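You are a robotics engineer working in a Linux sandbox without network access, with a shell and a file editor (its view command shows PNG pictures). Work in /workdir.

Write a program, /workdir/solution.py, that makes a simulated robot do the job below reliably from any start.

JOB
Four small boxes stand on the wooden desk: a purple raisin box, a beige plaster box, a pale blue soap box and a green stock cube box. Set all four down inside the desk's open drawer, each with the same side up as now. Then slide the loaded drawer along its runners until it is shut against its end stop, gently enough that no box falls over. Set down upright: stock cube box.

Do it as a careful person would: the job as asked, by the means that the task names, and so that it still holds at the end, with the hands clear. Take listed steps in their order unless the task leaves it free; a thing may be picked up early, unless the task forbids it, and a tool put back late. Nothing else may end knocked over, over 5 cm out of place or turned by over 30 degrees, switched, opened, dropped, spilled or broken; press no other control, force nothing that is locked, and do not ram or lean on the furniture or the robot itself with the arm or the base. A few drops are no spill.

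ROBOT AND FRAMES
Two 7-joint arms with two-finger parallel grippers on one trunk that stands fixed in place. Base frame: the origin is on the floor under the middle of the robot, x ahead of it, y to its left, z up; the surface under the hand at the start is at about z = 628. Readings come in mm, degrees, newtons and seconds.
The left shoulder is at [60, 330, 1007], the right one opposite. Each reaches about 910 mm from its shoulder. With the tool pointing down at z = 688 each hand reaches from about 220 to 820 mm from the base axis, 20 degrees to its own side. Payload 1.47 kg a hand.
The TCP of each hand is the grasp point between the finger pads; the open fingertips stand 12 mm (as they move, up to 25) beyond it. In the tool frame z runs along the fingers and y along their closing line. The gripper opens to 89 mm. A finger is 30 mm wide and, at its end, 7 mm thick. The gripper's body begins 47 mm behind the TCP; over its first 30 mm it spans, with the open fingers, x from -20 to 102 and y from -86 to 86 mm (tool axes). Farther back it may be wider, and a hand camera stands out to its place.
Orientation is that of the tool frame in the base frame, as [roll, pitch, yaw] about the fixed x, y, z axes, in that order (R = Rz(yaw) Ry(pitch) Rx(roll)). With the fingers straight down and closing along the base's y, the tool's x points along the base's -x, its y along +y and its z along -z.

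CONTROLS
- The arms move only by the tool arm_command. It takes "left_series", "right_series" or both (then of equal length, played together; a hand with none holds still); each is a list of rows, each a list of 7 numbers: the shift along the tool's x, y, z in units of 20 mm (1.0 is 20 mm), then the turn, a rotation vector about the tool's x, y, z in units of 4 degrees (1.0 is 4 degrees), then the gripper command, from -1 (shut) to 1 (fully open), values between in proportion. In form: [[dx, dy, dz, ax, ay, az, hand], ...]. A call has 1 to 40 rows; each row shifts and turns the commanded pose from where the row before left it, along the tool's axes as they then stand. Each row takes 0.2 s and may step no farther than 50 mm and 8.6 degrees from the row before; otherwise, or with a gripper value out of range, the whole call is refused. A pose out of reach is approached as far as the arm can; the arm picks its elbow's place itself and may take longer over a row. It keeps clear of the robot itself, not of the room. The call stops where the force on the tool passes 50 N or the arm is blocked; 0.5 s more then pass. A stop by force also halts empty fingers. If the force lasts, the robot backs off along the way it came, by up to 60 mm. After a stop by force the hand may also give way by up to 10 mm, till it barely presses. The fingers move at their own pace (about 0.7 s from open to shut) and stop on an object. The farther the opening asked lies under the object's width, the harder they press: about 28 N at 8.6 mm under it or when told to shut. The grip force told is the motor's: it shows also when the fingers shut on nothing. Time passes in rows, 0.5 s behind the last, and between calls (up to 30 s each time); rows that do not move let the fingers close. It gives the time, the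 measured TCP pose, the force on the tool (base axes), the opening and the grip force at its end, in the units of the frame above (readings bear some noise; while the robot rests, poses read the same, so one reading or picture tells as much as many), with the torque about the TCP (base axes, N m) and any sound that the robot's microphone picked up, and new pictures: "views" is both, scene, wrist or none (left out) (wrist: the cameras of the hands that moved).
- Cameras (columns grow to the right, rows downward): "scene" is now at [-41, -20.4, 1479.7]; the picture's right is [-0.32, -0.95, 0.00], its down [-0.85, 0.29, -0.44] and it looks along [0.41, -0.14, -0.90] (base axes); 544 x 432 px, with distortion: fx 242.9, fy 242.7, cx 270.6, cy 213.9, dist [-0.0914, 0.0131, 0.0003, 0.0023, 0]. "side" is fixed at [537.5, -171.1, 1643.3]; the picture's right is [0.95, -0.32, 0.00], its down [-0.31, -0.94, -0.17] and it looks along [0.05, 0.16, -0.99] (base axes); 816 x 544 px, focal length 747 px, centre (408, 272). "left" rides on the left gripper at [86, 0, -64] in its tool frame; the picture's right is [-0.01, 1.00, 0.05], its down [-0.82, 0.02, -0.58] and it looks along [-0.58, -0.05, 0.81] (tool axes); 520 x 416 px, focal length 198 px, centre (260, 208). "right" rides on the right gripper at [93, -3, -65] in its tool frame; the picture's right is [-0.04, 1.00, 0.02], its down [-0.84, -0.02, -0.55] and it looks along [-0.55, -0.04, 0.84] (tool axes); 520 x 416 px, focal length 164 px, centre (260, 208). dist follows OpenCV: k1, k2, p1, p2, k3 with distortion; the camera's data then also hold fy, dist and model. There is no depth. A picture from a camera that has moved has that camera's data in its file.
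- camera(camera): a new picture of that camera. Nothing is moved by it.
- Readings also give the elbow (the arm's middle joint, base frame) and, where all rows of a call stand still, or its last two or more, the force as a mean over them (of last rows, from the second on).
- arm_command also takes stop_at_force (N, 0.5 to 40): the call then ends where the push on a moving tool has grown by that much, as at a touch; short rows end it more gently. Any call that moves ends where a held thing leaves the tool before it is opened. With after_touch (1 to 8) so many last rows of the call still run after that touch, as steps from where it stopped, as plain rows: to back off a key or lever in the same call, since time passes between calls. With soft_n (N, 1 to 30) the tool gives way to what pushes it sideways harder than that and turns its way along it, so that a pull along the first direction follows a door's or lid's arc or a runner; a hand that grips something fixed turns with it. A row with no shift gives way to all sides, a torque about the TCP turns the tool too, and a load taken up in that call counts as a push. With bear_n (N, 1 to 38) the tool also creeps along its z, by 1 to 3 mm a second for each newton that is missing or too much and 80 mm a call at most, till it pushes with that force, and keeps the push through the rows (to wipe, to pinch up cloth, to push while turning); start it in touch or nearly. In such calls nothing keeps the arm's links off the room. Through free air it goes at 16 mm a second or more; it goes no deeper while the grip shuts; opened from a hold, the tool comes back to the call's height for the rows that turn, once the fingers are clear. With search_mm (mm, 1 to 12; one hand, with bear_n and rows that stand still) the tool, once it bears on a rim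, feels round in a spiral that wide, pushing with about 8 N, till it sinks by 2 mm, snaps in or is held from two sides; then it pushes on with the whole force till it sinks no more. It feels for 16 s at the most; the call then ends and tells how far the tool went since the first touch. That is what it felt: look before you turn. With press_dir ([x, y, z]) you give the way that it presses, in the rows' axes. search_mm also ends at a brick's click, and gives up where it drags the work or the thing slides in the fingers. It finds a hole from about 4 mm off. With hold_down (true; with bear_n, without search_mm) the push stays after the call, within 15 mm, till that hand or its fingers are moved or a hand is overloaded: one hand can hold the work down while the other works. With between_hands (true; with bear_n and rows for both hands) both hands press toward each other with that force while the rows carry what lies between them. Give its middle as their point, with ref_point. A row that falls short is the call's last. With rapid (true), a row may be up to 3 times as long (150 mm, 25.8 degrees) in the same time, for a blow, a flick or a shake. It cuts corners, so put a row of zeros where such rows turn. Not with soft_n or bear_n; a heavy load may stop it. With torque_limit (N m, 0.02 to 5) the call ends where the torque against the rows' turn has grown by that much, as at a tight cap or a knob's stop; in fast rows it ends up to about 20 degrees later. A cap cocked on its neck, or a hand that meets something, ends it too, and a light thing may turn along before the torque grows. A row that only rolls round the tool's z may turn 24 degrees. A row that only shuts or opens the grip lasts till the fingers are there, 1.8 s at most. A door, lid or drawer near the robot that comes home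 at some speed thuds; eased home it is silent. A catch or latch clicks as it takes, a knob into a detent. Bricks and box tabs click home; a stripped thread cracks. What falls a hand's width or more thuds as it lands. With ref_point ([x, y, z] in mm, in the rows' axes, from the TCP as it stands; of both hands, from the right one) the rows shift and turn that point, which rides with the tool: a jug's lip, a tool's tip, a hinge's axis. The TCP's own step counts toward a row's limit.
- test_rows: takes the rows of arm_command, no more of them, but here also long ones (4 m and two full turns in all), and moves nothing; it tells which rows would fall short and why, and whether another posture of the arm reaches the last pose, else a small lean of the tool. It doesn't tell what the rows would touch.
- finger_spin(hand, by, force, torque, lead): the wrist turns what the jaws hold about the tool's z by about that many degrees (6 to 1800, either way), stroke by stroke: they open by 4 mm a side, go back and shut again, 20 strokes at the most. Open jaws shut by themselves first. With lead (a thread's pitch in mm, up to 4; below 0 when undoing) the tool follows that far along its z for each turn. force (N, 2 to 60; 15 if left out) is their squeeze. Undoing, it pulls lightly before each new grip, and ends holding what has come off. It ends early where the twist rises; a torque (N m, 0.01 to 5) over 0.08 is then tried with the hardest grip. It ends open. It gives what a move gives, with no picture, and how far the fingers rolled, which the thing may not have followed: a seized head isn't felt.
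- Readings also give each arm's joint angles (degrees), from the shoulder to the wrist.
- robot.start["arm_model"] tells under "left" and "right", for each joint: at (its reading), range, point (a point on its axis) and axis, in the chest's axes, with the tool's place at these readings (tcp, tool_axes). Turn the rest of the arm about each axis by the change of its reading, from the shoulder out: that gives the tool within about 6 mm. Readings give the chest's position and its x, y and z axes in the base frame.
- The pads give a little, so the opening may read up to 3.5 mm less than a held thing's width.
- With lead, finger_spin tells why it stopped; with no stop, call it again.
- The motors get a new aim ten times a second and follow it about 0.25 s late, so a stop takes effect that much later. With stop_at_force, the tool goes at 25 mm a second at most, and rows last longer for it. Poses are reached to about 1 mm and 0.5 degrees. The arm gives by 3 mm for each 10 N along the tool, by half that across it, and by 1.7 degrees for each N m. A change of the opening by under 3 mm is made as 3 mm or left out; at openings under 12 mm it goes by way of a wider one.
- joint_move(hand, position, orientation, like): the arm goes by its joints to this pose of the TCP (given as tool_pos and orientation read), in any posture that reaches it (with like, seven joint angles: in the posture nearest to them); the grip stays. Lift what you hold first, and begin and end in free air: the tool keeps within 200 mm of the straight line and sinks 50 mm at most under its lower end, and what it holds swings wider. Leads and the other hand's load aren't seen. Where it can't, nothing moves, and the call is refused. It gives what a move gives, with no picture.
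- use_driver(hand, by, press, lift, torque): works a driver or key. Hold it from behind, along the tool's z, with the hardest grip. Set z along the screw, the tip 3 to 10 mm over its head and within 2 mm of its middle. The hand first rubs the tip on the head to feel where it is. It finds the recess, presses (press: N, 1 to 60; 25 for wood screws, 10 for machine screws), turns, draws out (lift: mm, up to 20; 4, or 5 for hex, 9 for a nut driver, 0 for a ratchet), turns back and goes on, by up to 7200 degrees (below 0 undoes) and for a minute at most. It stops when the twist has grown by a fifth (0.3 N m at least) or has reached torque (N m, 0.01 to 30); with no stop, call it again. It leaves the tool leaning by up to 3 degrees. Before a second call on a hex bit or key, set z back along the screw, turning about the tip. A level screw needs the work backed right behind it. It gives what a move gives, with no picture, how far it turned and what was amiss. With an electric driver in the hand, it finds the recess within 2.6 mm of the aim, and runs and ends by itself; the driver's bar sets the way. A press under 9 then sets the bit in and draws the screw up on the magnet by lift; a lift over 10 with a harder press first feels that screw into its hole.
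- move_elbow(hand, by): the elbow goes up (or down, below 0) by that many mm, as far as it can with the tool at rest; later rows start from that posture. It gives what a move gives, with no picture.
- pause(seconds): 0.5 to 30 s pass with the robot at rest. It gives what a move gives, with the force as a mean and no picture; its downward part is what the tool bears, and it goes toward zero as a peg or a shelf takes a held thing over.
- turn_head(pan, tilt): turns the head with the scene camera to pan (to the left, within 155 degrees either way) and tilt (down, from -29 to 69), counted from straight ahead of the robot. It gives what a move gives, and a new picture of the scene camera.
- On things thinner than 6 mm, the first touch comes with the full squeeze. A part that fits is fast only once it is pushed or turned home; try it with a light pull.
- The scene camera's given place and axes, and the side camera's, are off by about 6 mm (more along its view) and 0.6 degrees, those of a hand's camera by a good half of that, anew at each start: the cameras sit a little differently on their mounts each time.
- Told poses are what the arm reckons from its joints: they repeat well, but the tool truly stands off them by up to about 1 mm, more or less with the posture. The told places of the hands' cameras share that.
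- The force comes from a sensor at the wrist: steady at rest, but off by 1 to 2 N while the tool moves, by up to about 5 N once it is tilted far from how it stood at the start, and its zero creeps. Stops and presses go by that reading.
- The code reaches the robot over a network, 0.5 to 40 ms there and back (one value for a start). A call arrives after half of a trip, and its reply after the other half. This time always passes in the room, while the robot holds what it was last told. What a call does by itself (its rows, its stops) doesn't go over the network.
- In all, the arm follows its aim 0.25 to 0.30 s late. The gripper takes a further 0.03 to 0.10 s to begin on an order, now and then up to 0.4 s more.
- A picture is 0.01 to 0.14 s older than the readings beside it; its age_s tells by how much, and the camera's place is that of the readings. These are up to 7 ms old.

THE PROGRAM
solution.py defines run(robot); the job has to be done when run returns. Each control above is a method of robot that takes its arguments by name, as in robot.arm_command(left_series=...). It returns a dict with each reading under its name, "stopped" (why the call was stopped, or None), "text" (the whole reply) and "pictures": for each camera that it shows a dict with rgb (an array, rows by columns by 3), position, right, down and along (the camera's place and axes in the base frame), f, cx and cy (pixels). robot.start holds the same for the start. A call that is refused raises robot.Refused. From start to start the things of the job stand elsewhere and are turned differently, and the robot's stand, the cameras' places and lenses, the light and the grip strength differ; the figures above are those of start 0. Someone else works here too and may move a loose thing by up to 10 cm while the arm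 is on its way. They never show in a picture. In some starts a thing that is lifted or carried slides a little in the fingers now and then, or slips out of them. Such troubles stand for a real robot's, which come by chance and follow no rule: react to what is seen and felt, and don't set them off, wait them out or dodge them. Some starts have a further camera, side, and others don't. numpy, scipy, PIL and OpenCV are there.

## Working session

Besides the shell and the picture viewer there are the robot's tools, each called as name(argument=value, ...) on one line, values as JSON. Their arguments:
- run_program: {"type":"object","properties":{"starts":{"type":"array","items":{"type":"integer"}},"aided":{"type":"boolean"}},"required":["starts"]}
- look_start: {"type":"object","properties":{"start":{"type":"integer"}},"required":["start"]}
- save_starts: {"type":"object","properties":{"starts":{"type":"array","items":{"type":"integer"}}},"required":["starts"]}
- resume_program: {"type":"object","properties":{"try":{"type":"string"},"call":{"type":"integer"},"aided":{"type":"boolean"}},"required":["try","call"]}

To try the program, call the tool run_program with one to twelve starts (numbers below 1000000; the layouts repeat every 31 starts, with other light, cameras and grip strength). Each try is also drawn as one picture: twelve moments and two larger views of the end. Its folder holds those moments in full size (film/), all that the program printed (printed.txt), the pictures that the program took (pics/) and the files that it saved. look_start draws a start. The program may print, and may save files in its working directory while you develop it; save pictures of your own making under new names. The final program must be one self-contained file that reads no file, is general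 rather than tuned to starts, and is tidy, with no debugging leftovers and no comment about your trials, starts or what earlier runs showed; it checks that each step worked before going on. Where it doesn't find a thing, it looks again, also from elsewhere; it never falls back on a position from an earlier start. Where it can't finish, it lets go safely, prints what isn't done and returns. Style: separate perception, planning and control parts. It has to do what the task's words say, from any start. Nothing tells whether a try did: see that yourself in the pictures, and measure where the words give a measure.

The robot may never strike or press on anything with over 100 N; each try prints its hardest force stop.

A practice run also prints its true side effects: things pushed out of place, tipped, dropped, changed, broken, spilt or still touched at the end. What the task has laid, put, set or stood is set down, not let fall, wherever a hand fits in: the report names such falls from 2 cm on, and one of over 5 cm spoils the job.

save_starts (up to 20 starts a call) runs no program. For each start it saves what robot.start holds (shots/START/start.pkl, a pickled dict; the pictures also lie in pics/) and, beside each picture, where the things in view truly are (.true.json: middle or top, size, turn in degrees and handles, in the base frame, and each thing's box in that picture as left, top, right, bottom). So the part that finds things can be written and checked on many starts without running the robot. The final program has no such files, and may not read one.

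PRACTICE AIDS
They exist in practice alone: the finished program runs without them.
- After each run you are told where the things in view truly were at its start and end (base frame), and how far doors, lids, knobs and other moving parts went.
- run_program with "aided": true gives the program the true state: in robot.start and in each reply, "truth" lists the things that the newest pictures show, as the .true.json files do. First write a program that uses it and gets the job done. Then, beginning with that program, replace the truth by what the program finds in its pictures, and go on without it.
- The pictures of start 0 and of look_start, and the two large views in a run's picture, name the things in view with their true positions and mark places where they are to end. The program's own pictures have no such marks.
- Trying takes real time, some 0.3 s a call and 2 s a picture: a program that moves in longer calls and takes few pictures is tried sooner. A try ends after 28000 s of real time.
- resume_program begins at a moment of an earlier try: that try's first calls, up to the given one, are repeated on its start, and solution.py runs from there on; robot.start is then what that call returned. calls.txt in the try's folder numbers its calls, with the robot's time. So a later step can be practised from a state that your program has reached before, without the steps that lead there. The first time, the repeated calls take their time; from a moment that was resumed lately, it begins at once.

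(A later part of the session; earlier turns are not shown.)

```bash
cd /workdir && cat src/f_job.py
```

```text
class Motions:
    """Moves one hand at a time along planned ways, and does the steps that touch things."""

    def __init__(self, body, scene):
        self.body, self.scene = body, scene
        self.planner = Planner(body.arms, scene)
        self.hand = None    # the one at work

    def plan(self, as_parked=False):
        """The planner, told where the arms are, or that the working one can make way."""
        planner, now = self.planner, self.body.posture(self.hand)
        planner.working = self.hand
        planner.idle = {hand: self.body.posture(hand) for hand in HANDS}
        if as_parked:
            planner.idle[self.hand] = [*planner.rest_postures(self.hand, now), now][0]
        return planner

    def travel(self, postures, grasp=None):
        """Goes to the first of the postures that has a clear way. Gives its index, or None."""
        body, hand = self.body, self.hand
        balls = (self.planner.laden_balls(grasp, body.gap(hand)) if grasp
                 else body.arms[hand].hand_balls(body.gap(hand)))
        for index, goal in enumerate(postures):
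            for _ in range(3):
                planner, now = self.plan(), body.posture(hand)
                obstacles = planner.everything(hand)
                if planner.room(hand, now[None], balls, obstacles)[0] < -15:
                    say('stuck', hand)  #DEV
                    return None
                path = planner.path(hand, now, goal, balls, obstacles)
                if path is None:
                    say('no path', hand)  #DEV
                    break
                if self._follow(path, grasp):
                    return index
        return None

    def _follow(self, path, grasp):
        """Tells whether the arm kept near enough to the path to go it to the end."""
        body, hand = self.body, self.hand
        for q in path:
            stopped = body.swing(hand, q)
            if grasp:
                self._keep(grasp)
            if stopped:
                raise Trouble(f"the {hand} arm was stopped on its way: {stopped}")
            if np.abs(body.posture(hand) - q).max() > 4 * DEG: say('off', np.degrees(body.posture(hand) - q).round(), q is path[-1])  #DEV
            if np.abs(body.posture(hand) - q).max() > 6 * DEG and q is not path[-1]:
                return False
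        return True

    def park(self):
        now = self.body.posture(self.hand)
        postures = self.plan().rest_postures(self.hand, now)
        parked = any(np.abs(q - now).max() < 4 * DEG for q in postures)
        return parked or self.travel(postures) is not None

    def use(self, hand):
        if hand != self.hand:
            self.park()
            self.hand = hand

    def view(self, eye, xs, ys, z):
        """A view of a level rectangle from near the eye, both in the desk frame, or None."""
        body, desk, hand = self.body, self.scene.desk, self.hand
        targets = desk.to_base(np.array(grid(np.linspace(*xs, 6), np.linspace(*ys, 6), [z])).T)
        postures = self.plan().viewpoints(hand, body.posture(hand), body.first_views[hand],
                                          desk.to_base(eye), targets)
        return None if self.travel(postures[:3]) is None else body.look(hand)

    def _hover(self, hand, box, reach, least_share):
        """Goes above a box and looks at it. Gives the reach, corrected by what was seen."""
        self.use(hand)
        planned = box.pose
        if self.travel([reach.posture]) is None:
            raise Trouble(f"there is no clear way to the {box.name}")
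        self._check(box, least_share)
        correction = box.pose @ inverse(planned)
        return replace(reach, tool=correction @ reach.tool, above=correction @ reach.above)

    def _check(self, box, least_share):
        view = self.body.look(self.hand)
        confirmed = self.scene.confirms(view, box, least_share)
        view.drop_image()
        dev_errors(self.scene, [box])  #DEV
        if not confirmed and least_share > 0:
            self.scene.lost(box)
            raise Trouble(f"the {box.name} does not show where it was expected")

    def _sink(self, goal, speed, force):
        """Goes down to a pose or till it touches, and gives the height that is left."""
        self.body.slide(self.hand, goal, speed, stop_at_force=force)
        return self.body.tool(self.hand)[2, 3] - goal[2, 3]

    def _let_go(self, reach, gap):
        """Opens the fingers this far, and takes them up and away."""
        self.body.set_gap(self.hand, gap)
        self.body.slide(self.hand, np.array([reach.above, reach.standoff]), 70)
        self.body.set_gap(self.hand, FULL_GAP)

    def _keep(self, grasp):
        if not self.body.holds(self.hand):
            raise Trouble(f"the {grasp.box.name} slipped out of the fingers")

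    def grip(self, grasp, least_share):
        body, hand, box = self.body, grasp.hand, grasp.box
        reach = self._hover(hand, box, grasp.reach, least_share)
        try:
            body.set_gap(hand, grasp.gap)
            body.slide(hand, reach.above)
            if self._sink(reach.tool, 25, 6) > 3:
                raise Trouble(f"the fingers met something on their way round the {box.name}")
            self._check(box, least_share - 0.1)
            unloaded = body.force(hand)
            body.squeeze(hand, grasp.width, GRIP_FORCES[box.name])
            say('grip', body.gap(hand), round(grasp.width, 1), body.reading[hand + '_grip_force'], body.force(hand))  #DEV
            jammed = norm((body.force(hand) - unloaded)[:2]) > 8
            if jammed or not body.holds(hand) or body.gap(hand) > grasp.width + 4:
                raise Trouble(f"the fingers did not close on the {box.name} as expected")
        except Trouble:
            self._let_go(reach, grasp.gap)
            raise
        self.scene.taken(box)
        way_out = self.scene.desk.way_out(box)
        if way_out.any():
            body.slide(hand, shift(*way_out) @ body.tool(hand), 25, stop_at_force=10)
        if box.askew:
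            body.slide(hand, shift(*way_out) @ reach.above, 25, stop_at_force=10)

    def _carry(self, grasp, places):
        """Takes the gripped box to above one of the places, and gives that place."""
        body, hand = self.body, self.hand
        self._keep(grasp)
        for place in places:
            way = self.plan().carry(grasp, body.posture(hand), body.tool(hand), place)
            if way is not None:
                stopped = body.slide(hand, way[0], 50) or body.slide(hand, way[1:], 130)
                self._keep(grasp)
                if stopped:
                    raise Trouble(f"the {hand} arm was stopped on its way: {stopped}")
                if (np.abs(body.tool(hand) - way[-1]) < (0.05, 0.05, 0.05, 5)).all():
                    return place
                say('carry fell short')  #DEV
                break
        say('carry by joints')  #DEV
        body.slide(hand, shift(z=45) @ body.tool(hand), 50)
        self._keep(grasp)
        index = self.travel([place.reach.posture for place in places], grasp)
        if index is None:
            raise Trouble(f"there is no clear way for the {grasp.box.name}")
        body.slide(hand, places[index].reach.above)
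        return places[index]

    def put(self, grasp, places):
        """Sets the gripped box down, by touch, at the first of the places that takes it."""
        body, hand, places = self.body, self.hand, places[:8]
        while places:
            place = self._carry(grasp, places)
            dev_held(self, grasp)  #DEV
            over, below = body.tool(hand), shift(z=-8) @ place.reach.tool
            if self._sink(shift(z=14) @ place.reach.tool, 25, 5) < 2:
                left = self._sink(below, 7, 3)
            else:
                self._keep(grasp)
                left = self._sink(below, 7, 6)      # a box that hangs askew is pressed level
            say('set', round(left - 8, 1), body.force(hand), body.gap(hand))  #DEV
            if left < 28 and body.holds(hand):
                self._let_go(place.reach, release_gap(grasp.width))
                self.scene.placed(place.box)
                return self._check(place.box, 0.7)
            body.slide(hand, over, 60)
            self._keep(grasp)
            places.remove(place)
        raise Trouble(f"something is in the way of the {grasp.box.name}")

    def drag(self, drag):
        body, hand = self.body, drag.hand
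        reach = self._hover(hand, drag.box, drag.reach, 0.55)
        body.set_gap(hand, drag.GAP)
        body.slide(hand, reach.above)
        on_top = 1 < self._sink(shift(z=-8) @ reach.tool, 7, 3) < 15
        if on_top:
            now = body.tool(hand)
            body.slide(hand, drag.move @ now, 20, bear_n=5, press_dir=(-now[2, :3]).tolist())
        body.slide(hand, shift(z=45) @ body.tool(hand), 60)
        body.set_gap(hand, FULL_GAP)
        if not on_top:
            raise Trouble(f"the fingertips did not land on the {drag.box.name}")

    def push(self, stroke):
        """Does a stroke, and tells whether the drawer's end stop was felt."""
        body, hand, desk = self.body, stroke.hand, self.scene.desk
        inward = desk.frame[:3, 0]

        def opening():
            return (stroke.tool(desk, 0) - body.tool(hand))[:3, 3] @ inward

        def pressure():
            return (unloaded - body.force(hand)) @ inward

        body.slide(hand, stroke.tool(desk, desk.opening + stroke.LEAD), 40)
        unloaded, at_stop = body.force(hand), False
        body.slide(hand, stroke.tool(desk, desk.opening - 8), 15, stop_at_force=40)
        body.slide(hand, stroke.tool(desk, max(stroke.until, 15)), 25,
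                   stop_at_force=float(np.clip(45 - pressure(), 8, 25)))
        enough = min(max(pressure(), 0) + 12, 46)
        say('pushed', round(opening(), 1), round(pressure(), 1))  #DEV
        for _ in range(0 if stroke.until else 4):
            before = opening()
            stopped = body.slide(hand, stroke.tool(desk, before - 28), 4,
                                 stop_at_force=float(np.clip(enough - pressure(), 4, 40)))
            say('end', round(opening(), 1), round(pressure(), 1), bool(stopped), 'heard' in body.reading['text'])  #DEV
            if before - opening() < 1.5 or opening() < -15:
                at_stop = bool(stopped) and abs(opening()) < 15
                break
        self.scene.drawer_moved(0.0 if at_stop else opening())
        body.slide(hand, stroke.tool(desk, opening() + 40), 40)
        return at_stop


# ======================================================================================
# The job
# ======================================================================================

class Job:
    # In the desk frame: where to look from, and the x range, y range and height to look at.
    SURVEY = [((50, 150, 340), (-200, 330), (-100, 300), 0),
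              ((-120, 30, 300), (-300, 50), (-230, 230), -40),
              ((270, 170, 300), (0, 350), (-100, 290), 0)]
    FRONT_VIEW = ((-220, 30, 160), (-120, 50), (-230, 230), -40)
    ELSEWHERE = np.array([(0, 0, 0), (-70, 60, -50), (20, -90, 40), (-60, -40, 90)])

    def __init__(self, robot):
        self.body, self.scene = Body(robot), Scene()
        self.motions = Motions(self.body, self.scene)
        self.hands = self.motions.planner.hands
        self.approaches, self.drags = Counter(), Counter()     # so far, for each box
        self.dead_ends, self.shut = 0, False

    def run(self):
        self.find_desk()
        self.choose_hands()
        self.load_drawer()
        self.shut_drawer()

    def find_desk(self):
        views = list(self.body.first_views.values())
        for pans, least_score in (((), 1.6), ((0, 35, -35), 1.5), ((80, -80), 1.25)):
            views += [self.body.look_around(pan, 55) for pan in pans]
            if self.scene.locate_desk(views) > least_score:
                dev_errors(self.scene, [])  #DEV
                return
        raise Trouble("the desk with the open drawer was not found")

    def choose_hands(self):
        """Parks the farther arm, and leaves the nearer one at work."""
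        body, desk, motions = self.body, self.scene.desk, self.motions
        middle, furniture = desk.to_base([60, 100, 0]), Obstacles(desk.keep_out())
        for hand in sorted(HANDS, key=lambda h: norm(body.arms[h].shoulder - middle)):
            balls = body.arms[hand].hand_balls(FULL_GAP)
            if motions.planner.room(hand, body.posture(hand)[None], balls, furniture)[0] > 0:
                motions.hand = hand
                if not self.hands or motions.park():
                    self.hands.append(hand)
        if not self.hands:
            raise Trouble("neither arm has room to move")
        motions.hand = self.hands[0]

    def survey(self, spot=None):
        """Looks the desk and the drawer over, again from elsewhere while a box is missing.

        A spot where a box was lost, or showed only doubtfully, is also looked at from close by.
        """
        for round_, offset in enumerate(self.ELSEWHERE):
            sights = [(eye + offset, *sight) for eye, *sight in self.SURVEY]
            if round_ and self.scene.doubtful:
                spot = self.scene.desk.beneath(self.scene.doubtful[0].middle)
            if spot is not None:
                x, y, z = spot
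                eyes = level_pose(*spot, round_ + np.arange(3) * 120 * DEG) @ shift(140, 0, 215)
                sights += [(eye[:3, 3], (x - 110, x + 110), (y - 110, y + 110), z) for eye in eyes]
            views = [view for sight in sights if (view := self.motions.view(*sight))]
            if len(views) > 1:
                self.scene.survey(views, 0.73 - 0.07 * round_)
                dev_errors(self.scene, self.scene.boxes.values())  #DEV
                for view in views:
                    view.drop_image()
                if not self.scene.missing():
                    return
            elif len(self.hands) > 1:
                self.motions.use(other(self.motions.hand))

    def load_drawer(self):
        """Stores box after box, till a survey shows them all in the drawer."""
        scene, spot = self.scene, None
        for _ in range(14):
            try:
                self.survey(spot if scene.missing() else None)
                self.leave_wedged()
                if not scene.waiting() or self.dead_ends > 2:
                    break
                for _ in range(8):
                    if not (scene.waiting() and self.store_one()):
                        break
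            except Trouble as trouble:
                print(f"Looking again, as {trouble}.")
                say('TROUBLE', trouble)  #DEV
                spot = scene.desk.beneath(self.body.tool(self.motions.hand)[:3, 3])
                self.free_hand()
        if scene.missing() or not all(map(scene.desk.shuts_over, scene.boxes.values())):
            raise Trouble("not all boxes could be stored")

    def leave_wedged(self):
        """A box that fell into the drawer right side up stays there, unless it is easy to grip."""
        scene, planner = self.scene, self.motions.plan(as_parked=True)
        for box in filter(scene.lies_right, scene.waiting()):
            grasps = planner.grasps(box, scene.neighbours(box))
            if not grasps or grasps[0].reach.cost > 4:
                print(f"The {box.name} is left where it lies in the drawer.")
                scene.placed(box)

    def store_one(self):
        """Stores the easiest box, or else prepares one. Tells whether the scene is still known."""
        planner = self.motions.plan(as_parked=True)
        order = planner.pick_order()
        cost = order[0][0].reach.cost if order else np.inf
        for box in self.scene.waiting() if cost > 7 else ():
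            if box.rolls_needed or box.askew or self.scene.desk.holds(box):
                regrasp = not order and planner.regrasp(box)
                if regrasp:
                    say('regrasp')  #DEV
                    self.move_box(*regrasp)
                    return True
            elif self.drags[box.name] < 2:
                for hand in self.hands:
                    drag = planner.drag(hand, box, min(cost - 3, 8))
                    if drag:
                        say('drag', box.name, hand, round(cost, 1), drag.move[:3, 3], drag.reach.tool[:3, 2])  #DEV
                        self.drags[box.name] += 1
                        self.motions.drag(drag)
                        return False
        if not order:
            self.dead_ends += 1
            if self.dead_ends == 2:
                self.scene.set_down.clear()     # so the drawer is packed anew
            raise Trouble("no box can be gripped and given a place")
        self.move_box(order[0][0], planner.arrange(order + planner.stand_ins(order)))
        return True

    def move_box(self, grasp, places):
        """Where close looks keep doubting a box that surveys find, they are trusted less."""
        name = grasp.box.name
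        say('plan', grasp.box.name, grasp.hand, 'cost %.1f tilt %.0f gap %.0f' % (grasp.reach.cost, np.degrees(np.arccos(-grasp.reach.tool[2, 2].clip(-1, 1))), grasp.gap), 'rolls' * bool(grasp.box.rolls_needed))  #DEV
        self.approaches[name] += 1
        self.motions.grip(grasp, 0.95 - 0.25 * self.approaches[name])
        self.approaches[name] = 0
        self.motions.put(grasp, places)

    def free_hand(self):
        """Opens the working hand; what it still holds is first lowered onto what lies beneath."""
        body, hand = self.body, self.motions.hand
        if body.holds(hand):
            now = body.tool(hand)
            if not body.slide(hand, shift(z=-250) @ now, 25, stop_at_force=5):
                raise Trouble("there is nothing beneath the box to set it on")
            body.set_gap(hand, release_gap(body.gap(hand)))
            body.slide(hand, now, 60)
        body.set_gap(hand, FULL_GAP)

    def shut_drawer(self):
        body, scene, motions = self.body, self.scene, self.motions
        for offset in self.ELSEWHERE:
            planner = motions.plan(as_parked=True)
            strokes = planner.best_strokes(body.posture(motions.hand))
            if not strokes:
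                raise Trouble("the drawer's face is out of reach")
            motions.use(strokes[0].hand)
            body.set_gap(motions.hand, 0)
            index = motions.travel([stroke.posture for stroke in strokes[:8]])
            if index is None:
                raise Trouble("there is no clear way to the drawer's face")
            say('stroke', strokes[index].hand, strokes[index].until, round(strokes[index].cost, 1), strokes[index].touch[:3, 2:].T.round(1).ravel())  #DEV
            at_stop = motions.push(strokes[index])
            body.set_gap(motions.hand, FULL_GAP)
            eye, *sight = self.FRONT_VIEW
            view = motions.view(eye + offset / 3, *sight) or body.look("scene")
            scene.measure_opening(view)
            say('opening seen', scene.desk.opening, at_stop)  #DEV
            if at_stop and scene.desk.opening < 40:
                self.shut = True
                return
        raise Trouble("the drawer does not come to its end stop")

    def withdraw(self):
        if self.hands:
            self.free_hand()
            self.motions.park()

    def left_to_do(self):
        stored = [box.name for box in self.scene.stored()]
        steps = [f"the {name} is not right side up in the drawer"
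                 for name in BOX_SIZES if name not in stored]
        return steps + ([] if self.shut else ["the drawer is not shut"])


def run(robot):
    job = Job(robot)
    dev_begin(job)  #DEV
    for step in (job.run, job.withdraw):
        try:
            step()
        except Trouble as trouble:
            print(f"Giving up, as {trouble}.")
    left = job.left_to_do()
    print(f"Not done: {'; '.join(left)}." if left else "All four boxes are in the shut drawer.")
```

```bash
cd /workdir && sed -n 1,330p src/d_plan.py
```

```text
# ======================================================================================
# Planning
# ======================================================================================

FAR = 60.0          # clearances are not told apart beyond this
TRAVEL_ROOM = 14.0  # the clearance kept on the way from one place to the next
LINK_ROOM = 10.0    # what the arm's links keep on top of the hand's clearance


@dataclass
class Obstacles:
    blocks: list
    balls: np.ndarray = None

    def plus(self, blocks):
        return replace(self, blocks=self.blocks + list(blocks))

    def clearance(self, centres, radii):
        """The least distance from any obstacle, for each set of balls in a stack."""
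        least = np.full(centres.shape[:-2], FAR)
        if not least.size:
            return least
        middles = centres.mean(-2)
        spans = (norm(centres - middles[..., None, :]) + radii).max(-1)
        for solid in self.blocks:
            near = solid.distance(middles) - spans < least
            if near.any():
                gaps = (solid.distance(centres[near]) - radii).min(-1)
                least[near] = np.minimum(least[near], gaps)
        if self.balls is not None:
            near = self._from_balls(middles) - spans < least
            if near.any():
                gaps = (self._from_balls(centres[near]) - radii).min(-1)
                least[near] = np.minimum(least[near], gaps)
        return least

    def _from_balls(self, points):
        gaps = cdist(points.reshape(-1, 3), self.balls[:, :3]) - self.balls[:, 3]
        return gaps.min(1).reshape(points.shape[:-1])


@dataclass
class Reach:
    """A pose that the tool sinks to from straight above, and the posture it comes from."""
    tool: np.ndarray
    above: np.ndarray
    standoff: np.ndarray
    posture: np.ndarray     # at the standoff
    cost: float


@dataclass
class Grasp:
    hand: str
    box: Box
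    neighbours: list
    reach: Reach
    load: Box               # the gripped box in the tool frame, with the z that it is set down with
    width: float
    gap: float              # the opening on the way down


@dataclass(eq=False)
class Place:
    box: Box
    reach: Reach
    room: float


@dataclass
class Drag:
    """A box drawn over the desk by fingertips that press on its top."""
    hand: str
    box: Box
    reach: Reach
    move: np.ndarray

    GAP = 12.0


@dataclass
class Stroke:
    """A push of the shut fingers on the drawer's face."""
    hand: str
    touch: np.ndarray       # the tool at the face, in the desk frame, with the drawer shut
    until: float            # the opening at which the stroke ends
    posture: np.ndarray     # a little before the face
    cost: float

    LEAD = 14.0

    def tool(self, desk, opening):
        return desk.frame @ shift(-opening) @ self.touch


def squeeze_cost(room, ample):
    return 13 * np.maximum(1 - room / ample, 0) ** 2


def release_gap(width):
    return min(width + 12, FULL_GAP)


def side_grips(box, quarter):
    """Ways to pinch one pair of a box's sides: tool poses, holds and costs.

    The tool tilts about its closing line. A little lean or skew, which the box follows as the
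    fingers shut, adds reach where nothing else does.
    """
    length, width, height = 2 * box.half[[quarter % 2, 1 - quarter % 2, 2]]
    deep = max(4.0, height - 32)
    tilt, lean, skew, along, lowest = grid(
        np.radians([0, 7, 14, 21, 28, 36, 45, 54, -7, -14, -21, -28, -36, -45, -54]),
        np.radians([0, -8, 8]), np.radians([0, -11, 11]),
        np.linspace(-1, 1, 7) * max(length / 2 - 13, 3), (deep, max(deep + 4, height - 12)))
    x, y, back = grid(np.linspace(-16, 16, 9), (-1, 1), np.linspace(0, 38, 11))
    pads = np.c_[x, y * width / 2, fingertip(width - 2) - back]

    def seated(rotations):
        points = apply(rotations, pads)
        rise = lowest - points[..., 2].min(1)
        touching = points[..., 2] + rise[:, None] < height
        middles = apply(rotations, pads * (1, 0, 1))
        centre = (middles * touching[..., None]).sum(1) / touching.sum(1)[:, None]
        place = shift(along - centre[:, 0], -centre[:, 1], rise - height / 2)
        return turn(Z, quarter * np.pi / 2) @ place @ rotations

    square = turn(Y, tilt) @ DOWN
    tools = box.pose @ seated(turn(Z, skew) @ turn(X, lean) @ square)
    cost = ((tilt / (30 * DEG)) ** 2 + (along / 25) ** 2 + 4.0 * (lean != 0) + 4.0 * (skew != 0)
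            + 2.5 * (lowest > deep) + 0.8 * (width > length) + 1.0 * (height > 1.3 * length))
    spread = 32 * np.abs(np.tan(skew)) + height * np.abs(np.tan(lean))
    return tools, inverse(seated(square)), cost, width, width + spread


def grip_families(box, rolling):
    """The box as it will be set down, with what side_grips gives, for each pair of its sides.

    With `rolling`, it is set down a quarter turn nearer to right side up.
    """
    for quarter, angle in itertools.product(range(4), (-90, 90) if rolling else (0,)):
        rolled = box.recast(turn((Y, X)[quarter % 2], angle * DEG))
        if not rolling or rolled.rolls_needed < box.rolls_needed:
            flatter = min(box, rolled, key=lambda b: b.half[2])
            tools, holds, *rest = side_grips(flatter, quarter)
            yield rolled, tools, holds @ inverse(flatter.pose) @ rolled.pose, *rest


def level_routes(start, end, heights):
    """Ways for a box, as (step, way, 4, 4) in the desk frame: up, and round one corner to the end.

    The box turns on the way, and is upright again by the corner.
    """
    leaning = np.cross(Z, start[:3, 2])
    leaning *= np.arccos(min(start[2, 2], 1)) / max(norm(leaning), 1e-9)
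    yaw = heading(Rotation.from_rotvec(-leaning).as_matrix() @ start[:3, :3])
    swing = (heading(end) - yaw) % (2 * np.pi)
    x, y, z, turned, swing = grid(
        (-70, 35, start[0, 3]), [*np.linspace(start[1, 3], end[1, 3], 3), 80, 170], heights,
        (0, 0.5, 1), (swing, swing - 2 * np.pi))
    stops = ((*start[:2, 3], z, yaw, 1), (x, y, z, yaw + turned * swing, 0),
             (*end[:2, 3], z, yaw + swing, 0))
    up, corner, over = (np.array(np.broadcast_arrays(*stop)) for stop in stops)
    *places, tilted = np.hstack([np.linspace(up, corner, 18, False, axis=1),
                                 np.linspace(corner, over, 19, axis=1)])
    routes = level_pose(*places)
    tilts = Rotation.from_rotvec(tilted[:, :1] * leaning).as_matrix()
    routes[..., :3, :3] = tilts[:, None] @ routes[..., :3, :3]
    return routes


class Planner:
    """Chooses postures, paths, grasps, places and pushes for what a Scene knows."""

    def __init__(self, arms, scene):
        self.arms, self.scene = arms, scene
        self.hands = []     # those that are free to move
        self.working = None
        self.idle = {}      # the posture of each arm while the other one works
        self.random = np.random.default_rng(0)
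        trunk = shift(*(arms["left"].shoulder + arms["right"].shoulder) / 2)
        self.trunk = [Block.spanning(trunk, (-200, 118), (-460, 460), (-320, -262)),
                      Block.spanning(trunk, (-150, 30), (-90, 90), (-1000, -300)),
                      Block.spanning(trunk, (-200, -70), (-60, 60), (-300, 560))]
        self.mounts = [Block.spanning(shift(*arm.shoulder), (-70, 70), (-70, 70), (-270, 70))
                       for arm in arms.values()]

    # ---- Clearance ----

    def obstacles(self, hand, boxes):
        """All that is in a hand's way, but for the surfaces that the boxes stand on."""
        desk = self.scene.desk
        blocks = self.trunk + desk.fittings() + desk.keep_out() + self.scene.clutter + list(boxes)
        balls = self.arms[other(hand)].coarse_balls(self.idle[other(hand)]) + (0, 0, 0, 15)
        return Obstacles(blocks, balls)

    def everything(self, hand):
        return self.obstacles(hand, self.scene.boxes.values()).plus(self.scene.desk.supports())

    def link_room(self, hand, q, obstacles):
        return obstacles.clearance(*self.arms[hand].link_balls(q)) - LINK_ROOM

    def room(self, hand, q, balls, obstacles):
        tools = self.arms[hand].tool(q)
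        return np.minimum(obstacles.plus(self.mounts).clearance(*carried(tools, balls)),
                          self.link_room(hand, q, obstacles))

    # ---- Paths ----

    def path(self, hand, start, goal, balls, obstacles):
        """Postures that lead from start to goal by straight moves of the joints, or None."""
        for scatter in (0, 60, 200):
            nodes = np.vstack([start, goal, self._waypoints(hand, start, goal, scatter)])
            room = self.room(hand, nodes, balls, obstacles)
            keep = (room > TRAVEL_ROOM) | (np.arange(len(nodes)) < 2)
            route = self._search(hand, nodes[keep], room[keep], balls, obstacles)
            if route is not None:
                return route
        return None

    def _waypoints(self, hand, start, goal, scatter):
        arm = self.arms[hand]
        ends = np.array([start, goal, np.r_[start[:6], goal[6]], np.r_[goal[:6], start[6]],
                         (start + goal) / 2])
        which, rise = grid(range(len(ends)), (0, 35, 80, 140, 220))
        raised, reached = arm.solve(shift(z=rise) @ arm.tool(ends)[which], ends[which])
        raised = raised[reached & ((rise > 0) | (which > 1))]
        around = np.vstack([ends, raised])
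        around = around[self.random.integers(len(around), size=scatter)]
        around += self.random.normal(size=around.shape) * np.radians([25, 18, 12, 18, 15, 20, 40])
        return np.vstack([raised, np.clip(around, arm.low, arm.high)])

    def _search(self, hand, nodes, room, balls, obstacles):
        """The shortest way from node 0 to node 1; a leg is checked only when a way needs it."""
        levers = np.array([600, 600, 400, 450, 280, 280, 120])
        lengths = cdist(nodes * levers, nodes * levers)
        costs, checked = lengths + 60, set()
        for _ in range(250):
            total, before = dijkstra(costs, indices=1, return_predecessors=True)
            if not np.isfinite(total[0]):
                return None
            route = [0]
            while route[-1] != 1:
                route.append(before[route[-1]])
            for a, b in zip(route, route[1:]):
                if (a, b) in checked:
                    continue
                leg = np.linspace(nodes[a], nodes[b], int(lengths[a, b] / 12) + 3)
                gone = np.linspace(0, lengths[a, b], len(leg))
                needed = np.minimum(room[a] + 0.05 * gone, room[b] + 0.05 * gone[::-1]) - 1.5
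                needed = np.minimum(needed, TRAVEL_ROOM)
                if (self.room(hand, leg, balls, obstacles) < needed).any():
                    costs[a, b] = costs[b, a] = 0
                    break
                checked.add((a, b))
            else:
                return [q for a, b in zip(route, route[1:])
                        for q in self._split(hand, nodes[a], nodes[b])]
        return None

    def _split(self, hand, a, b):
        """Cuts a leg until the tool stays near the straight line on each piece."""
        way = self.arms[hand].tool(np.linspace(a, b, 9))[:, :3, 3]
        if norm(way - np.linspace(way[0], way[-1], 9)).max() < 35:
            return [b]
        return self._split(hand, a, (a + b) / 2) + self._split(hand, (a + b) / 2, b)

    def rest_postures(self, hand, now):
        """Folded postures out of the other arm's way, the best first."""
        arm = self.arms[hand]
        outward = np.sign(arm.shoulder[1])
        q = np.tile(np.radians([0.0, -42, 0, 135, 0, 87, 0]), (6, 1))
        q[:, 0] = arm.sense * outward * np.radians([35, 20, 5, -10, -25, -40])
        q[:, 6] = np.clip(now[6], -90 * DEG, 90 * DEG)
        return q[self.room(hand, q, arm.hand_balls(FULL_GAP), self.everything(hand)) > 35]

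    # ---- Looking ----

    def viewpoints(self, hand, now, view, eye, targets):
        """Postures that show the targets to a hand's camera from near the eye, the best first.

        `view` is any picture of that camera with the fingers open.
        """
        arm = self.arms[hand]
        inward = (arm.shoulder - eye) * (1, 1, 0)
        back, spin, pitch = grid(np.arange(0, 281, 40.0), np.arange(0, 360, 20) * DEG,
                                 np.radians([8, 20, 32]))
        eyes = eye + back[:, None] * inward / norm(inward)
        along = targets.mean(0) - eyes
        along /= norm(along)[:, None]
        right = np.cross(np.c_[np.cos(spin), np.sin(spin), 0 * spin], along)
        right /= norm(right)[:, None]
        cameras = shift(*eyes.T)
        cameras[:, :3, :3] = np.stack([right, np.cross(along, right), along], -1)
        cameras = cameras @ turn(X, -pitch)
        shown = view.shows(apply(view.pose @ inverse(cameras), targets)).mean(1)
        tools = cameras @ inverse(arm.lens)
        q, reached = arm.solve(tools)
        cost = (12 * (1 - shown) + back / 50 + 2 * (1 + tools[:, 2, 2]) + arm.strain(q)
                + 0.25 * np.abs(q - now).max(1))
        q, cost = q[reached], cost[reached]
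        clear = self.room(hand, q, arm.hand_balls(FULL_GAP), self.everything(hand)) > 22
        return q[clear][np.argsort(cost[clear])]

    # ---- Picking and placing ----

    def reaches(self, hand, tools, rise, costs, balls, obstacles):
        """A Reach for each tool pose that the arm can sink to along `rise`, under its index."""
        arm = self.arms[hand]
        solid = obstacles.plus(self.scene.desk.supports())
        q, reached = arm.solve(tools)
        index = np.flatnonzero(reached)
        index = index[self.link_room(hand, q[index], solid) > 0]
        if not len(index):
            return {}
        q, tools = q[index], tools[index]
        above = shift(*rise) @ tools
        standoff = self._standoffs(above, balls, solid)
        ways = [shift(*rise * share) @ tools for share in (0.33, 0.67)] + [above, standoff]
        postures, through = arm.follow(q, ways)
        through &= self.room(hand, postures[-1], balls, solid) > 5
        strain = np.maximum(arm.strain(q), arm.strain(postures[-1]))
        return {i: Reach(tools[k], above[k], standoff[k], postures[-1, k], costs[i] + strain[k])
                for k, i in enumerate(index) if through[k]}

    @staticmethod
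    def _standoffs(poses, balls, obstacles):
        """The poses, each moved a little aside if it is too near something to travel from."""
```

```bash
cd /workdir && sed -n 330,642p src/d_plan.py
```

```text
        """The poses, each moved a little aside if it is too near something to travel from."""
        tight = obstacles.clearance(*carried(poses, balls)) < TRAVEL_ROOM
        bearing = np.arange(8) * np.pi / 4
        aside = shift(20 * np.cos(bearing), 20 * np.sin(bearing), 5) @ poses[tight][:, None]
        best = obstacles.clearance(*carried(aside, balls)).argmax(1)
        poses = poses.copy()
        poses[tight] = aside[np.arange(len(best)), best]
        return poses

    def grasps(self, box, neighbours, rolling=None):
        """The ways in which the hands can pick up a box from among others, the best first."""
        rolling = box.rolls_needed if rolling is None else rolling
        found = sum((self._grasps(hand, box, neighbours, rolling) for hand in self.hands), [])
        return sorted(found, key=lambda grasp: grasp.reach.cost)

    def _grasps(self, hand, box, neighbours, rolling):
        arm, desk = self.arms[hand], self.scene.desk
        obstacles, floors = self.obstacles(hand, neighbours), Obstacles(desk.supports())
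        height = 2 * box.half[2] + 40
        if desk.holds(box) or box.askew:
            obstacles, height = obstacles.plus(desk.supports()[:1 + box.askew]), max(height, 95)
        found = []
        for rolled, tools, holds, cost, width, span in grip_families(box, rolling):
            cost = cost + 0.6 * (hand != self.working)
            wrists = tools[:, :3, 3] - 247 * tools[:, :3, 2]
            usable = (span < WIDEST_GRIP) & (norm(wrists - arm.shoulder) < 725)
            centres, radii = carried(inverse(holds), arm.housing)
            usable &= (centres[..., 2] - radii).min(1) + rolled.half[2] > 6
            usable[usable] = floors.clearance(*carried(tools[usable], arm.housing)) > 6
            order = np.flatnonzero(usable)[np.argsort(cost[usable], kind="stable")]
            closing = tools[0, :3, 1]
            rise = Z - closing[2] * closing
            for part in np.split(order, range(180, len(order), 180)):
                if not len(part) or (found and cost[part[0]] > found[0].reach.cost + 1):
                    break
                gaps, room = self._openings(arm, tools[part], width, span[part], obstacles)
                part, gaps, room = part[room > 1], gaps[room > 1], room[room > 1]
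                if not len(part):
                    continue
                reaches = self.reaches(hand, tools[part], height * rise / norm(rise),
                                       cost[part] + squeeze_cost(room, 9),
                                       arm.hand_balls(FULL_GAP), obstacles.plus([box]))
                found += [Grasp(hand, box, neighbours, reach,
                                replace(rolled, pose=holds[part[k]], askew=False), width, gaps[k])
                          for k, reach in reaches.items()]
                found.sort(key=lambda grasp: grasp.reach.cost)
        return found

    @staticmethod
    def _openings(arm, tools, width, span, obstacles):
        """For each tool pose, the opening with most room on both sides of the fingers."""
        gaps = np.unique(np.minimum(width + np.array([5, 8, 12, 17, 24, 32]), FULL_GAP))
        outside = [obstacles.clearance(*carried(tools, np.vstack([pad_balls(g), linkage_balls(g)])))
                   for g in gaps]
        room = np.minimum(np.minimum.accumulate(outside), (gaps[:, None] - span) / 2)
        housing = obstacles.clearance(*carried(tools, arm.housing)) - 2
        return gaps[room.argmax(0)], np.minimum(room.max(0), housing)

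    def places(self, grasp, in_drawer=True, count=1100):
        """Free places for a gripped box, on the drawer's floor or on the desk's top."""
        arm, desk, load = self.arms[grasp.hand], self.scene.desk, grasp.load
        area = desk.inside if in_drawer else ((10, 300), (-20, desk.left_end - 10))
        surface, *others = desk.supports()[::-1 if in_drawer else 1]
        yaw = self.random.integers(24, size=count) * 15 * DEG
        yaw[::2] = self.random.integers(4, size=len(yaw[::2])) * 90 * DEG
        extent = np.abs(turn(Z, yaw)[:, :2, :3]) @ load.half + 9
        low, high = np.array(area).T
        spare = high - low - 2 * extent
        spot = low + extent + self.random.random((count, 2)) * spare
        poses = desk.frame @ level_pose(*spot.T, desk.floor * in_drawer + load.half[2], yaw)
        tools = poses @ inverse(load.pose)
        balls = self.laden_balls(grasp, release_gap(grasp.width))
        beside = [box for box in grasp.neighbours if desk.holds(box) == in_drawer]
        obstacles = self.obstacles(grasp.hand, beside).plus(others)
        room = obstacles.clearance(*carried(tools, balls))
        gripping = arm.hand_balls(grasp.width - 2)
        off_surface = Obstacles([surface]).clearance(*carried(tools, gripping))
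        good = np.flatnonzero((spare.min(1) > 0) & (room > 4) & (off_surface > 0.5))
        if not len(good):
            return []
        cost = squeeze_cost(room, 18) / 2 + 0.3 * np.abs(np.sin(2 * yaw))
        reaches = self.reaches(grasp.hand, tools[good], 95 * Z, cost[good], balls, obstacles)
        for reach in reaches.values():
            reach.cost += 0.25 * np.abs(reach.posture - grasp.reach.posture).max()
        return [Place(replace(load, pose=poses[good[k]]), reach, room[good[k]])
                for k, reach in reaches.items()]

    def laden_balls(self, grasp, gap):
        """A hand together with the box that it grips."""
        load = np.column_stack(carried(grasp.load.pose, outline_balls(grasp.load.half)))
        return np.vstack([self.arms[grasp.hand].hand_balls(gap), load])

    def pick_order(self):
        """Grasps for as many of the waiting boxes as can be stored, with their possible places.

        The easiest box goes first, which makes room for the fingers at its neighbours.
        """
        standing, order, options = list(self.scene.boxes.values()), [], {}
        waiting = [box for box in self.scene.waiting() if box.rolls_needed < 2]
        while waiting:
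            for box in waiting:
                if box not in options:
                    options[box] = self.grasps(box, [b for b in standing if b is not box])
            choice = self._with_places([grasp for box in waiting for grasp in options[box]])
            if choice is None:
                break
            order.append(choice)
            taken = choice[0].box
            waiting.remove(taken)
            standing.remove(taken)
            options = {box: options[box] for box in waiting if taken.distance(box.middle) > 170}
        return order

    def _with_places(self, grasps, in_drawer=True, most_tries=150):
        """A grasp that is easy and leaves a good choice of places, with these places; or None."""
        tried, best, least = [], None, np.inf
        for grasp in sorted(grasps, key=lambda grasp: grasp.reach.cost):
            if grasp.reach.cost + 1.8 > least or len(tried) == most_tries:
                break
            if any(g.box is grasp.box and g.hand == grasp.hand
                   and (np.abs(g.load.pose - grasp.load.pose) < (0.16, 0.16, 0.16, 22)).all()
                   for g in tried):
                continue
            tried.append(grasp)
            places = self.places(grasp, in_drawer)
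            if places and (cost := grasp.reach.cost + 14 / np.sqrt(len(places))) < least:
                best, least, most_tries = (grasp, places), cost, min(most_tries, len(tried) + 25)
        return best

    def stand_ins(self, order):
        """Grasps and places for the boxes left out of an order, as if they stood handy."""
        choices = []
        for box in self.scene.waiting():
            if all(grasp.box is not box for grasp, _ in order):
                handy = replace(box, pose=self.scene.desk.frame @ shift(50, 130, box.half[2]))
                choices.append(self._with_places(self.grasps(handy, self.scene.stored())))
        return [choice for choice in choices if choice]

    def arrange(self, order):
        """Places for the first box of an order, those first that suit the boxes that follow."""
        few = (250, 250, 110, 32)[len(order) - 1]   # taken as they come, and as many by their cost
        choices = [places[:few] + sorted(places[few:], key=lambda place: place.reach.cost)[:few]
                   for _, places in order]
        totals = np.zeros([len(places) for places in choices], np.float32)
        index = np.indices(totals.shape, sparse=True)
        for i, ((grasp, _), places) in enumerate(zip(order, choices)):
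            totals += np.float32([place.reach.cost for place in places])[index[i]]
            laden = carried(np.array([place.reach.tool for place in places]),
                            self.laden_balls(grasp, release_gap(grasp.width)))
            for j, earlier in enumerate(choices[:i]):
                room = np.float32([Obstacles([place.box]).clearance(*laden) for place in earlier])
                totals += np.where(room > 5, squeeze_cost(room, 18) / 2, 99)[index[j], index[i]]
        return [choices[0][k] for k in np.argsort(totals.reshape(len(totals), -1).min(1))]

    def carry(self, grasp, now, tool, place):
        """Tool poses that take a gripped box, low over the desk, to above its place, or None."""
        hand, load, desk = grasp.hand, grasp.load, self.scene.desk
        start, end = inverse(desk.frame) @ [tool @ load.pose, place.box.pose]
        heights = load.half[2] + np.array([desk.floor + 20, 36, 48, 68, 100])
        routes = level_routes(start, end, heights)
        turns = np.abs(np.diff(routes[..., :3, :3], axis=0)).max((2, 3))
        strides = np.maximum(norm(np.diff(routes[..., :3, 3], axis=0)), 120 * turns)
        cost = (strides * (40 + self._fall(load, routes[1:, :, :3, 3]))).sum(0)
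        gone = np.pad(strides.cumsum(0), ((1, 0), (0, 0)))

        tools = desk.frame @ routes @ inverse(load.pose)
        balls = self.laden_balls(grasp, grasp.width)
        beside = self.obstacles(hand, self.scene.boxes.values()).plus(self.mounts)
        ends = beside.clearance(*carried(np.array([tool, place.reach.tool]), balls)) - 2.5
        needed = np.minimum(ends[0] + 0.04 * gone, ends[1] + 0.04 * (gone[-1] - gone)).clip(max=12)
        for part in np.array_split(np.argsort(cost), 12):
            sinking = [tools[-1, part] + share * (place.reach.tool - tools[-1, part])
                       for share in (0.33, 0.67, 1)]
            postures, through = self.arms[hand].follow(np.tile(now, (len(part), 1)),
                                                       [*tools[:, part], *sinking])
            part, postures = part[through], postures[:len(tools), through]
            room = self.room(hand, postures, balls, self.everything(hand))
            clear = (room > needed[:, part]).all(0)
            if clear.any():
                way = tools[:, part[clear][0]]
                low = shift(z=42) @ place.reach.tool
                roomy = place.room > 12 and way[-1, 2, 3] > low[2, 3]
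                return np.array([*way, low]) if roomy else way
        return None

    def _fall(self, load, middles):
        """How bad a fall of the load would be from these places, which are in the desk frame."""
        desk, (x, y, z) = self.scene.desk, np.moveaxis(middles, -1, 0)
        (near, _), (_, half) = desk.inside
        over_top = (x > 15) & (y < desk.left_end - 15)
        over_floor = (x > near + 20) & (np.abs(y) < half - 20)
        fall = z - load.half[2] - np.select([over_top, over_floor], [0, desk.floor], -700)
        for box in self.scene.boxes.values():
            beneath = desk.to_base(middles) * (1, 1, 0) + box.middle * Z
            fall += 150 * (box.distance(beneath) < load.half[:2].mean())
        return np.maximum(fall, 0)

    # ---- Preparing a box that cannot be stored as it stands ----

    def regrasp(self, box):
        """A grasp and places on the desk that bring a box nearer to being stored, or None."""
        neighbours = self.scene.neighbours(box)
        for rolling in (True, False):
            choice = self._with_places(self.grasps(box, neighbours, rolling), False)
            if choice is None:
                continue
            grasp, places = choice
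            rated = []
            for place in sorted(places[:40], key=lambda place: place.reach.cost)[:16]:
                onward = self.grasps(place.box, neighbours)
                if onward:
                    rated.append((place.reach.cost + onward[0].reach.cost, len(rated), place))
            if rated:
                return grasp, [place for *_, place in sorted(rated)]
        return None

    def drag(self, hand, box, most_cost):
        """A way to draw the box to where it can be stored easily enough, or None."""
        arm, balls = self.arms[hand], self.arms[hand].hand_balls(Drag.GAP)
        tilt, bearing = grid(np.radians([0, 20, 35, 45, 54, -20, -35, -45, -54]),
                             np.arange(0, 360, 15) * DEG)
        tools = turn(Z, bearing) @ turn(Y, tilt) @ DOWN
        pads, radii = carried(tools, pad_balls(Drag.GAP) * (1, 0, 1, 1))
        lowest = pads[..., 2:] < pads[..., 2:].min(1, keepdims=True) + 0.1
        touch = (pads * lowest).sum(1) / lowest.sum(1) - radii[0] * Z
        tools = shift(*(box.middle + box.half[2] * Z - touch).T) @ tools
        neighbours = self.scene.neighbours(box)
        obstacles = self.obstacles(hand, neighbours)
        solid = obstacles.plus(self.scene.desk.supports())
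        clear = solid.clearance(*carried(tools, balls)) > 6
        reaches = self.reaches(hand, tools[clear], 45 * Z, (tilt[clear] / (30 * DEG)) ** 2,
                               arm.hand_balls(FULL_GAP), obstacles.plus([box]))
        reaches = sorted(reaches.values(), key=lambda reach: reach.cost)
        for move in self._free_moves(hand, box, obstacles)[:12] if reaches else ():
            grasps = self.grasps(replace(box, pose=move @ box.pose), neighbours)
            easy = [grasp for grasp in grasps if grasp.reach.cost < most_cost]
            if not self._with_places(easy, most_tries=60):
                continue
            for reach in reaches:
                way = between(reach.tool, move @ reach.tool, 4)
                postures, through = arm.follow(reach.posture[None], way[:, None])
                if through[0] and self.room(hand, postures, balls, solid).min() > 6:
                    return Drag(hand, box, reach, move)
        return None

    def _free_moves(self, hand, box, obstacles):
        """Shifts of a box that keep it on the desk and meet nothing, the most promising first."""
        desk = self.scene.desk
        length, bearing = grid((40, 75, 110), np.arange(0, 360, 15) * DEG)
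        moves = shift(*(length * [np.cos(heading(box.pose) + bearing),
                                  np.sin(heading(box.pose) + bearing)]))
        ways = np.array([between(box.pose, move @ box.pose, 10) for move in moves])
        outline = outline_balls(box.half)
        room = obstacles.clearance(*carried(ways, outline))
        ends = ways[:, -1, :3, 3]
        x, y, _ = desk.local(ends).T
        tipping = np.abs(np.c_[np.cos(bearing), np.sin(bearing)]) * 1.3 * box.half[2]
        steady = (tipping < box.half[:2]).all(1)
        free = room.min(1) > min(obstacles.clearance(*carried(box.pose[None], outline))[0], 6) - 1
        good = steady & free & (x > 25) & (y < desk.left_end - 25)
        cost = norm(ends - self.arms[hand].shoulder) - 3 * room[:, -1].clip(max=35) + 0.3 * length
        return moves[good][np.argsort(cost[good])]

    # ---- Pushing the drawer ----

    def best_strokes(self, posture):
        """Strokes of one hand, the best first; short ones count where long ones are cramped."""
        found = [stroke for left in (0, 0.35, 0.6, 0.8) for hand in self.hands for stroke in
                 self.strokes(hand, posture if hand == self.working else self.idle[hand], left)]
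        found.sort(key=lambda stroke: stroke.cost + (stroke.hand != self.working))
        return [stroke for stroke in found if stroke.hand == found[0].hand]

    def strokes(self, hand, now, left):
        """Ways to push the drawer till this share of its opening is left."""
        arm, desk = self.arms[hand], self.scene.desk
        until = left * desk.opening
        if 0 < until < 60:
            return []
        tilt, bearing, spin, across, depth = grid(
            np.radians([-12, 0, 12, 28, 42, 52]), np.radians([-50, -25, 0, 25, 50]),
            np.arange(0, 360, 30) * DEG, (-195, -125, -55, 55, 125, 195), (14, 26, 42, 62))
        touch = turn(Z, bearing) @ turn(Y, -tilt) @ turn(Z, spin) @ DOWN
        pads, radii = carried(touch, pad_balls(0))
        foremost = pads[np.arange(len(pads)), pads[..., 0].argmax(1)]
        target = np.c_[np.full(len(pads), desk.RECESS - radii[0]), across, desk.front_top - depth]
        touch = shift(*(target - foremost).T) @ touch

        ended = replace(desk, opening=until)
        behind_pads = np.vstack([linkage_balls(0), arm.housing])
        balls = arm.hand_balls(0)
        at_end = desk.frame @ shift(-until) @ touch
        start = desk.frame @ shift(-desk.opening - Stroke.LEAD) @ touch
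        obstacles = self.everything(hand)
        room = np.minimum.reduce([
            Obstacles([ended.top(), ended.knob()]).clearance(*carried(at_end, balls)),
            Obstacles([ended.front()]).clearance(*carried(at_end, behind_pads)) + 8,
            obstacles.plus(self.mounts).clearance(*carried(start, balls))])
        good = np.flatnonzero(room > 4)
        if not len(good):
            return []
        q, reached = arm.solve(start[good])
        good, q = good[reached], q[reached]
        if not len(good):
            return []
        ways = [desk.frame @ shift(-opening) @ touch[good]
                for opening in np.linspace(desk.opening, until - 20, 9)]
        postures, through = arm.follow(q, ways)
        postures = np.concatenate([q[None], postures])
        through &= self.link_room(hand, postures, obstacles).min(0) > 4
        cost = (arm.strain(postures).max(0) + squeeze_cost(room[good], 14) + 8 / depth[good]
                + np.abs(across[good]) / 100 + np.abs(bearing[good]) + np.abs(np.sin(spin[good]))
                + 0.2 * np.abs(q - now).max(1) + 5 * np.sqrt(left))
        return [Stroke(hand, touch[good[k]], until, q[k], cost[k]) for k in np.flatnonzero(through)]
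```

```bash
cd /workdir && ls runs/011_start147 runs/011_start147/film && cat runs/011_start147/say.txt | cut -c1-160 && cat runs/011_start147/printed.txt | tail -20; cat t20.py t21.py
```

```text
runs/011_start147:
calls.txt
film
film.png
pics
printed.txt
rec.pkl
say.txt
solution.py

runs/011_start147/film:
00_0s.png
01_12s.png
02_30s.png
03_55s.png
04_78s.png
05_103s.png
06_125s.png
07_162s.png
08_195s.png
09_234s.png
10_307s.png
11_349s.png
[0 #0] desk 0.73 0.19 90 [ 568.4 1046.9  740.4    1.3  196.9]
[0 #0] desk 0.76 0.0 69 [470.  990.  740.    2.3 100. ]
[0 #0] desk 0.7 0.13 127 [459.5 845.6 740.1   0.6  55.9]
[0 #0] desk 0.79 0.06 158 [477.5 917.7 740.    0.8 120.7]
[16 #9] desk 1.78 0.79 416 [ 654.8 -103.5  741.2    0.8  202.8]
[16 #9] desk 0.95 0.11 190 [443.1 870.1 740.    0.6  52.1]
[16 #9] desk 0.93 0.24 80 [594.3 961.9 739.5   1.7 104.9]
[16 #9] desk 1.23 0.54 207 [818.9 460.1 739.6  -0.8   8.8]
[36 #13] off [-19.  -0.  19.   0.  -0.  -0.   0.] True
[45 #22] found raisin box False 0.91 217 [236.4  84.5  11. ] [60.5 42.3 21.9] 0
[45 #22] found plaster box False 0.89 181 [135.3  72.3  12.4] [100.9  65.4  24.9] 0
[45 #22] found soap box False 0.95 229 [63.6 -6.9 15.1] [87.7 56.  30. ] 0
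[45 #22] found stock cube box False 0.87 164 [ 99.  185.3  25.1] [69.3 29.8 50.1] 0
[45 #22]   err rai 0.8/0 pla 1.0/0 soa 1.0/0 sto 1.1/-1
[45 #22] plan stock cube box left cost 0.0 tilt 0 gap 62 
[56 #25] confirm stock cube box 0.99 79 0.7
[56 #25]   err sto 0.9/-0
[64 #30] confirm stock cube box 1.0 80 1.2
[64 #30]   err sto 0.9/-0
[69 #34] grip 28.8 29.8 7.7 [0.2 0.1 0.6]
[78 #37]   held [-0.2  0.1 -5.9] 0
[86 #39] set 6.0 [0.2 0.3 0. ] 28.8
[92 #44] confirm stock cube box 0.98 80 1.6
[92 #44]   err sto 1.0/-0
[92 #44] plan plaster box right cost 0.8 tilt 14 gap 89 
[104 #50] off [-6.  0.  7. -0. -1.  0.  1.] False
[112 #55] confirm plaster box 0.71 73 2.3
[112 #55]   err pla 0.9/0
[118 #60] confirm plaster box 0.65 74 1.3
[118 #60]   err pla 0.9/-0
[123 #64] grip 64.3 65.4 7.6 [0.  0.3 0.6]
[126 #66] STOP arm_command stopped in row 6 (right hand): the held thing left the tool; the commanded pose is now the measured one
[126 #66] TROUBLE the plaster box slipped out of the fingers
[147 #86] found plaster box False 0.84 396 [120.9  75.   12.3] [102.8  66.2  24.7] 0
[147 #86] side plaster box [0. 0. 1.] [([0, 0, -1], 0.0), ([0, 0, -1], -0.06), ([0, 0, 1], -0.27), ([0, 0, 1], 0.23)]
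[147 #86]   err rai 1.9/0 soa 1.6/0 sto 1.5/-0 pla 1.6/0
[147 #86] plan plaster box right cost 0.5 tilt 14 gap 89 
[157 #91] confirm plaster box 0.72 74 2.8
[157 #91]   err pla 1.6/0
[163 #96] confirm plaster box 0.61 74 2.5
[163 #96]   err pla 1.7/0
[168 #100] grip 64.3 66.3 7.0 [0.3 0.6 0.2]
[179 #104]   held [-0.2  1.  -0.8] 1
[184 #106] set 1.8 [ 0.  -0.8  0.6] 64.3
[190 #111] confirm plaster box 0.9 72 3.0
[190 #111]   err pla 2.5/-0
[190 #111] plan raisin box left cost 1.5 tilt 7 gap 89 
[199 #115] off [-5. -0.  6.  0. -1.  0.  1.] False
[202 #119] confirm raisin box 1.0 74 1.6
[202 #119]   err rai 1.7/0
[209 #124] confirm raisin box 0.99 80 1.7
[209 #124]   err rai 1.5/0
[212 #126] grip 59.5 60.7 9.5 [-0.1  0.7  0.8]
[222 #129]   held [-0.1 -0.7 -1.3] 1
[231 #131] set 0.1 [0.  0.5 0.6] 59.5
[236 #136] confirm raisin box 0.98 60 2.1
[236 #136]   err rai 1.3/-0
[236 #136] plan soap box right cost 1.8 tilt 21 gap 89 
[248 #145] confirm soap box 0.86 80 1.6
[248 #145]   err soa 1.5/0
[255 #150] confirm soap box 0.86 80 1.1
[255 #150]   err soa 1.4/0
[258 #152] grip 55.9 57.0 17.1 [-0.5  0.9 -0.1]
[268 #155]   held [ 0.7  1.8 -1.5] 0
[277 #157] set 0.2 [-0.4  0.7  0.1] 55.9
[282 #162] confirm soap box 1.0 49 2.1
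[282 #162]   err soa 2.6/0
[295 #173]   err sto 1.3/-0 pla 2.0/-0 rai 1.1/-0 soa 1.6/0
[316 #179] stroke right 0.0 1.8 [  0.7   0.   -0.7  -9.8  58.2 -65.3]
[327 #183] pushed 14.7 11.1
[332 #184] end 5.6 0.8 True False
[335 #185] end 5.6 0.9 True False
[344 #190] opening seen 36.0 True
Looking again, as the plaster box slipped out of the fingers.
All four boxes are in the shut drawer.
from dev import *
f,a,b=sys.argv[1],int(sys.argv[2]),int(sys.argv[3]); d=None; th={}
for n,(c,k,r) in enumerate(records(f)):
    t=r.get('truth') or []
    for x in (t['things'] if isinstance(t,dict) else t): th[x['name']]=x
    if d is None and 'left desk drawer' in th: d=true_desk(th)
    if a<=n<=b and 'refused' not in r:
        h=k.get('hand') or ('left' if 'left_series' in k else 'right' if 'right_series' in k else None)
        if h: p=np.array(r[h+'_tool_pos']); print(n,c,r['t'],d.local(p) if d else p,np.array(r[h+'_orientation']),r[h+'_finger_gap'],r[h+'_grip_force'],r[h+'_force'],len(k.get(h+'_series',[])),(r['stopped'] or '')[:100])
from dev import *
M=[]
for a in sys.argv[2:]:
    f,ns=a.split(':'); ns=list(map(int,ns.split(',')))
    B,vs=rec_views(f)
    for v in vs:
        if v.n in ns: im=bgr(v); cv2.putText(im,f'{f[9:]}#{v.n}',(4,18),0,.6,(0,255,255),2); M.append(im)
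cv2.imwrite('v/a.png',mont(M,int(sys.argv[1])))
```

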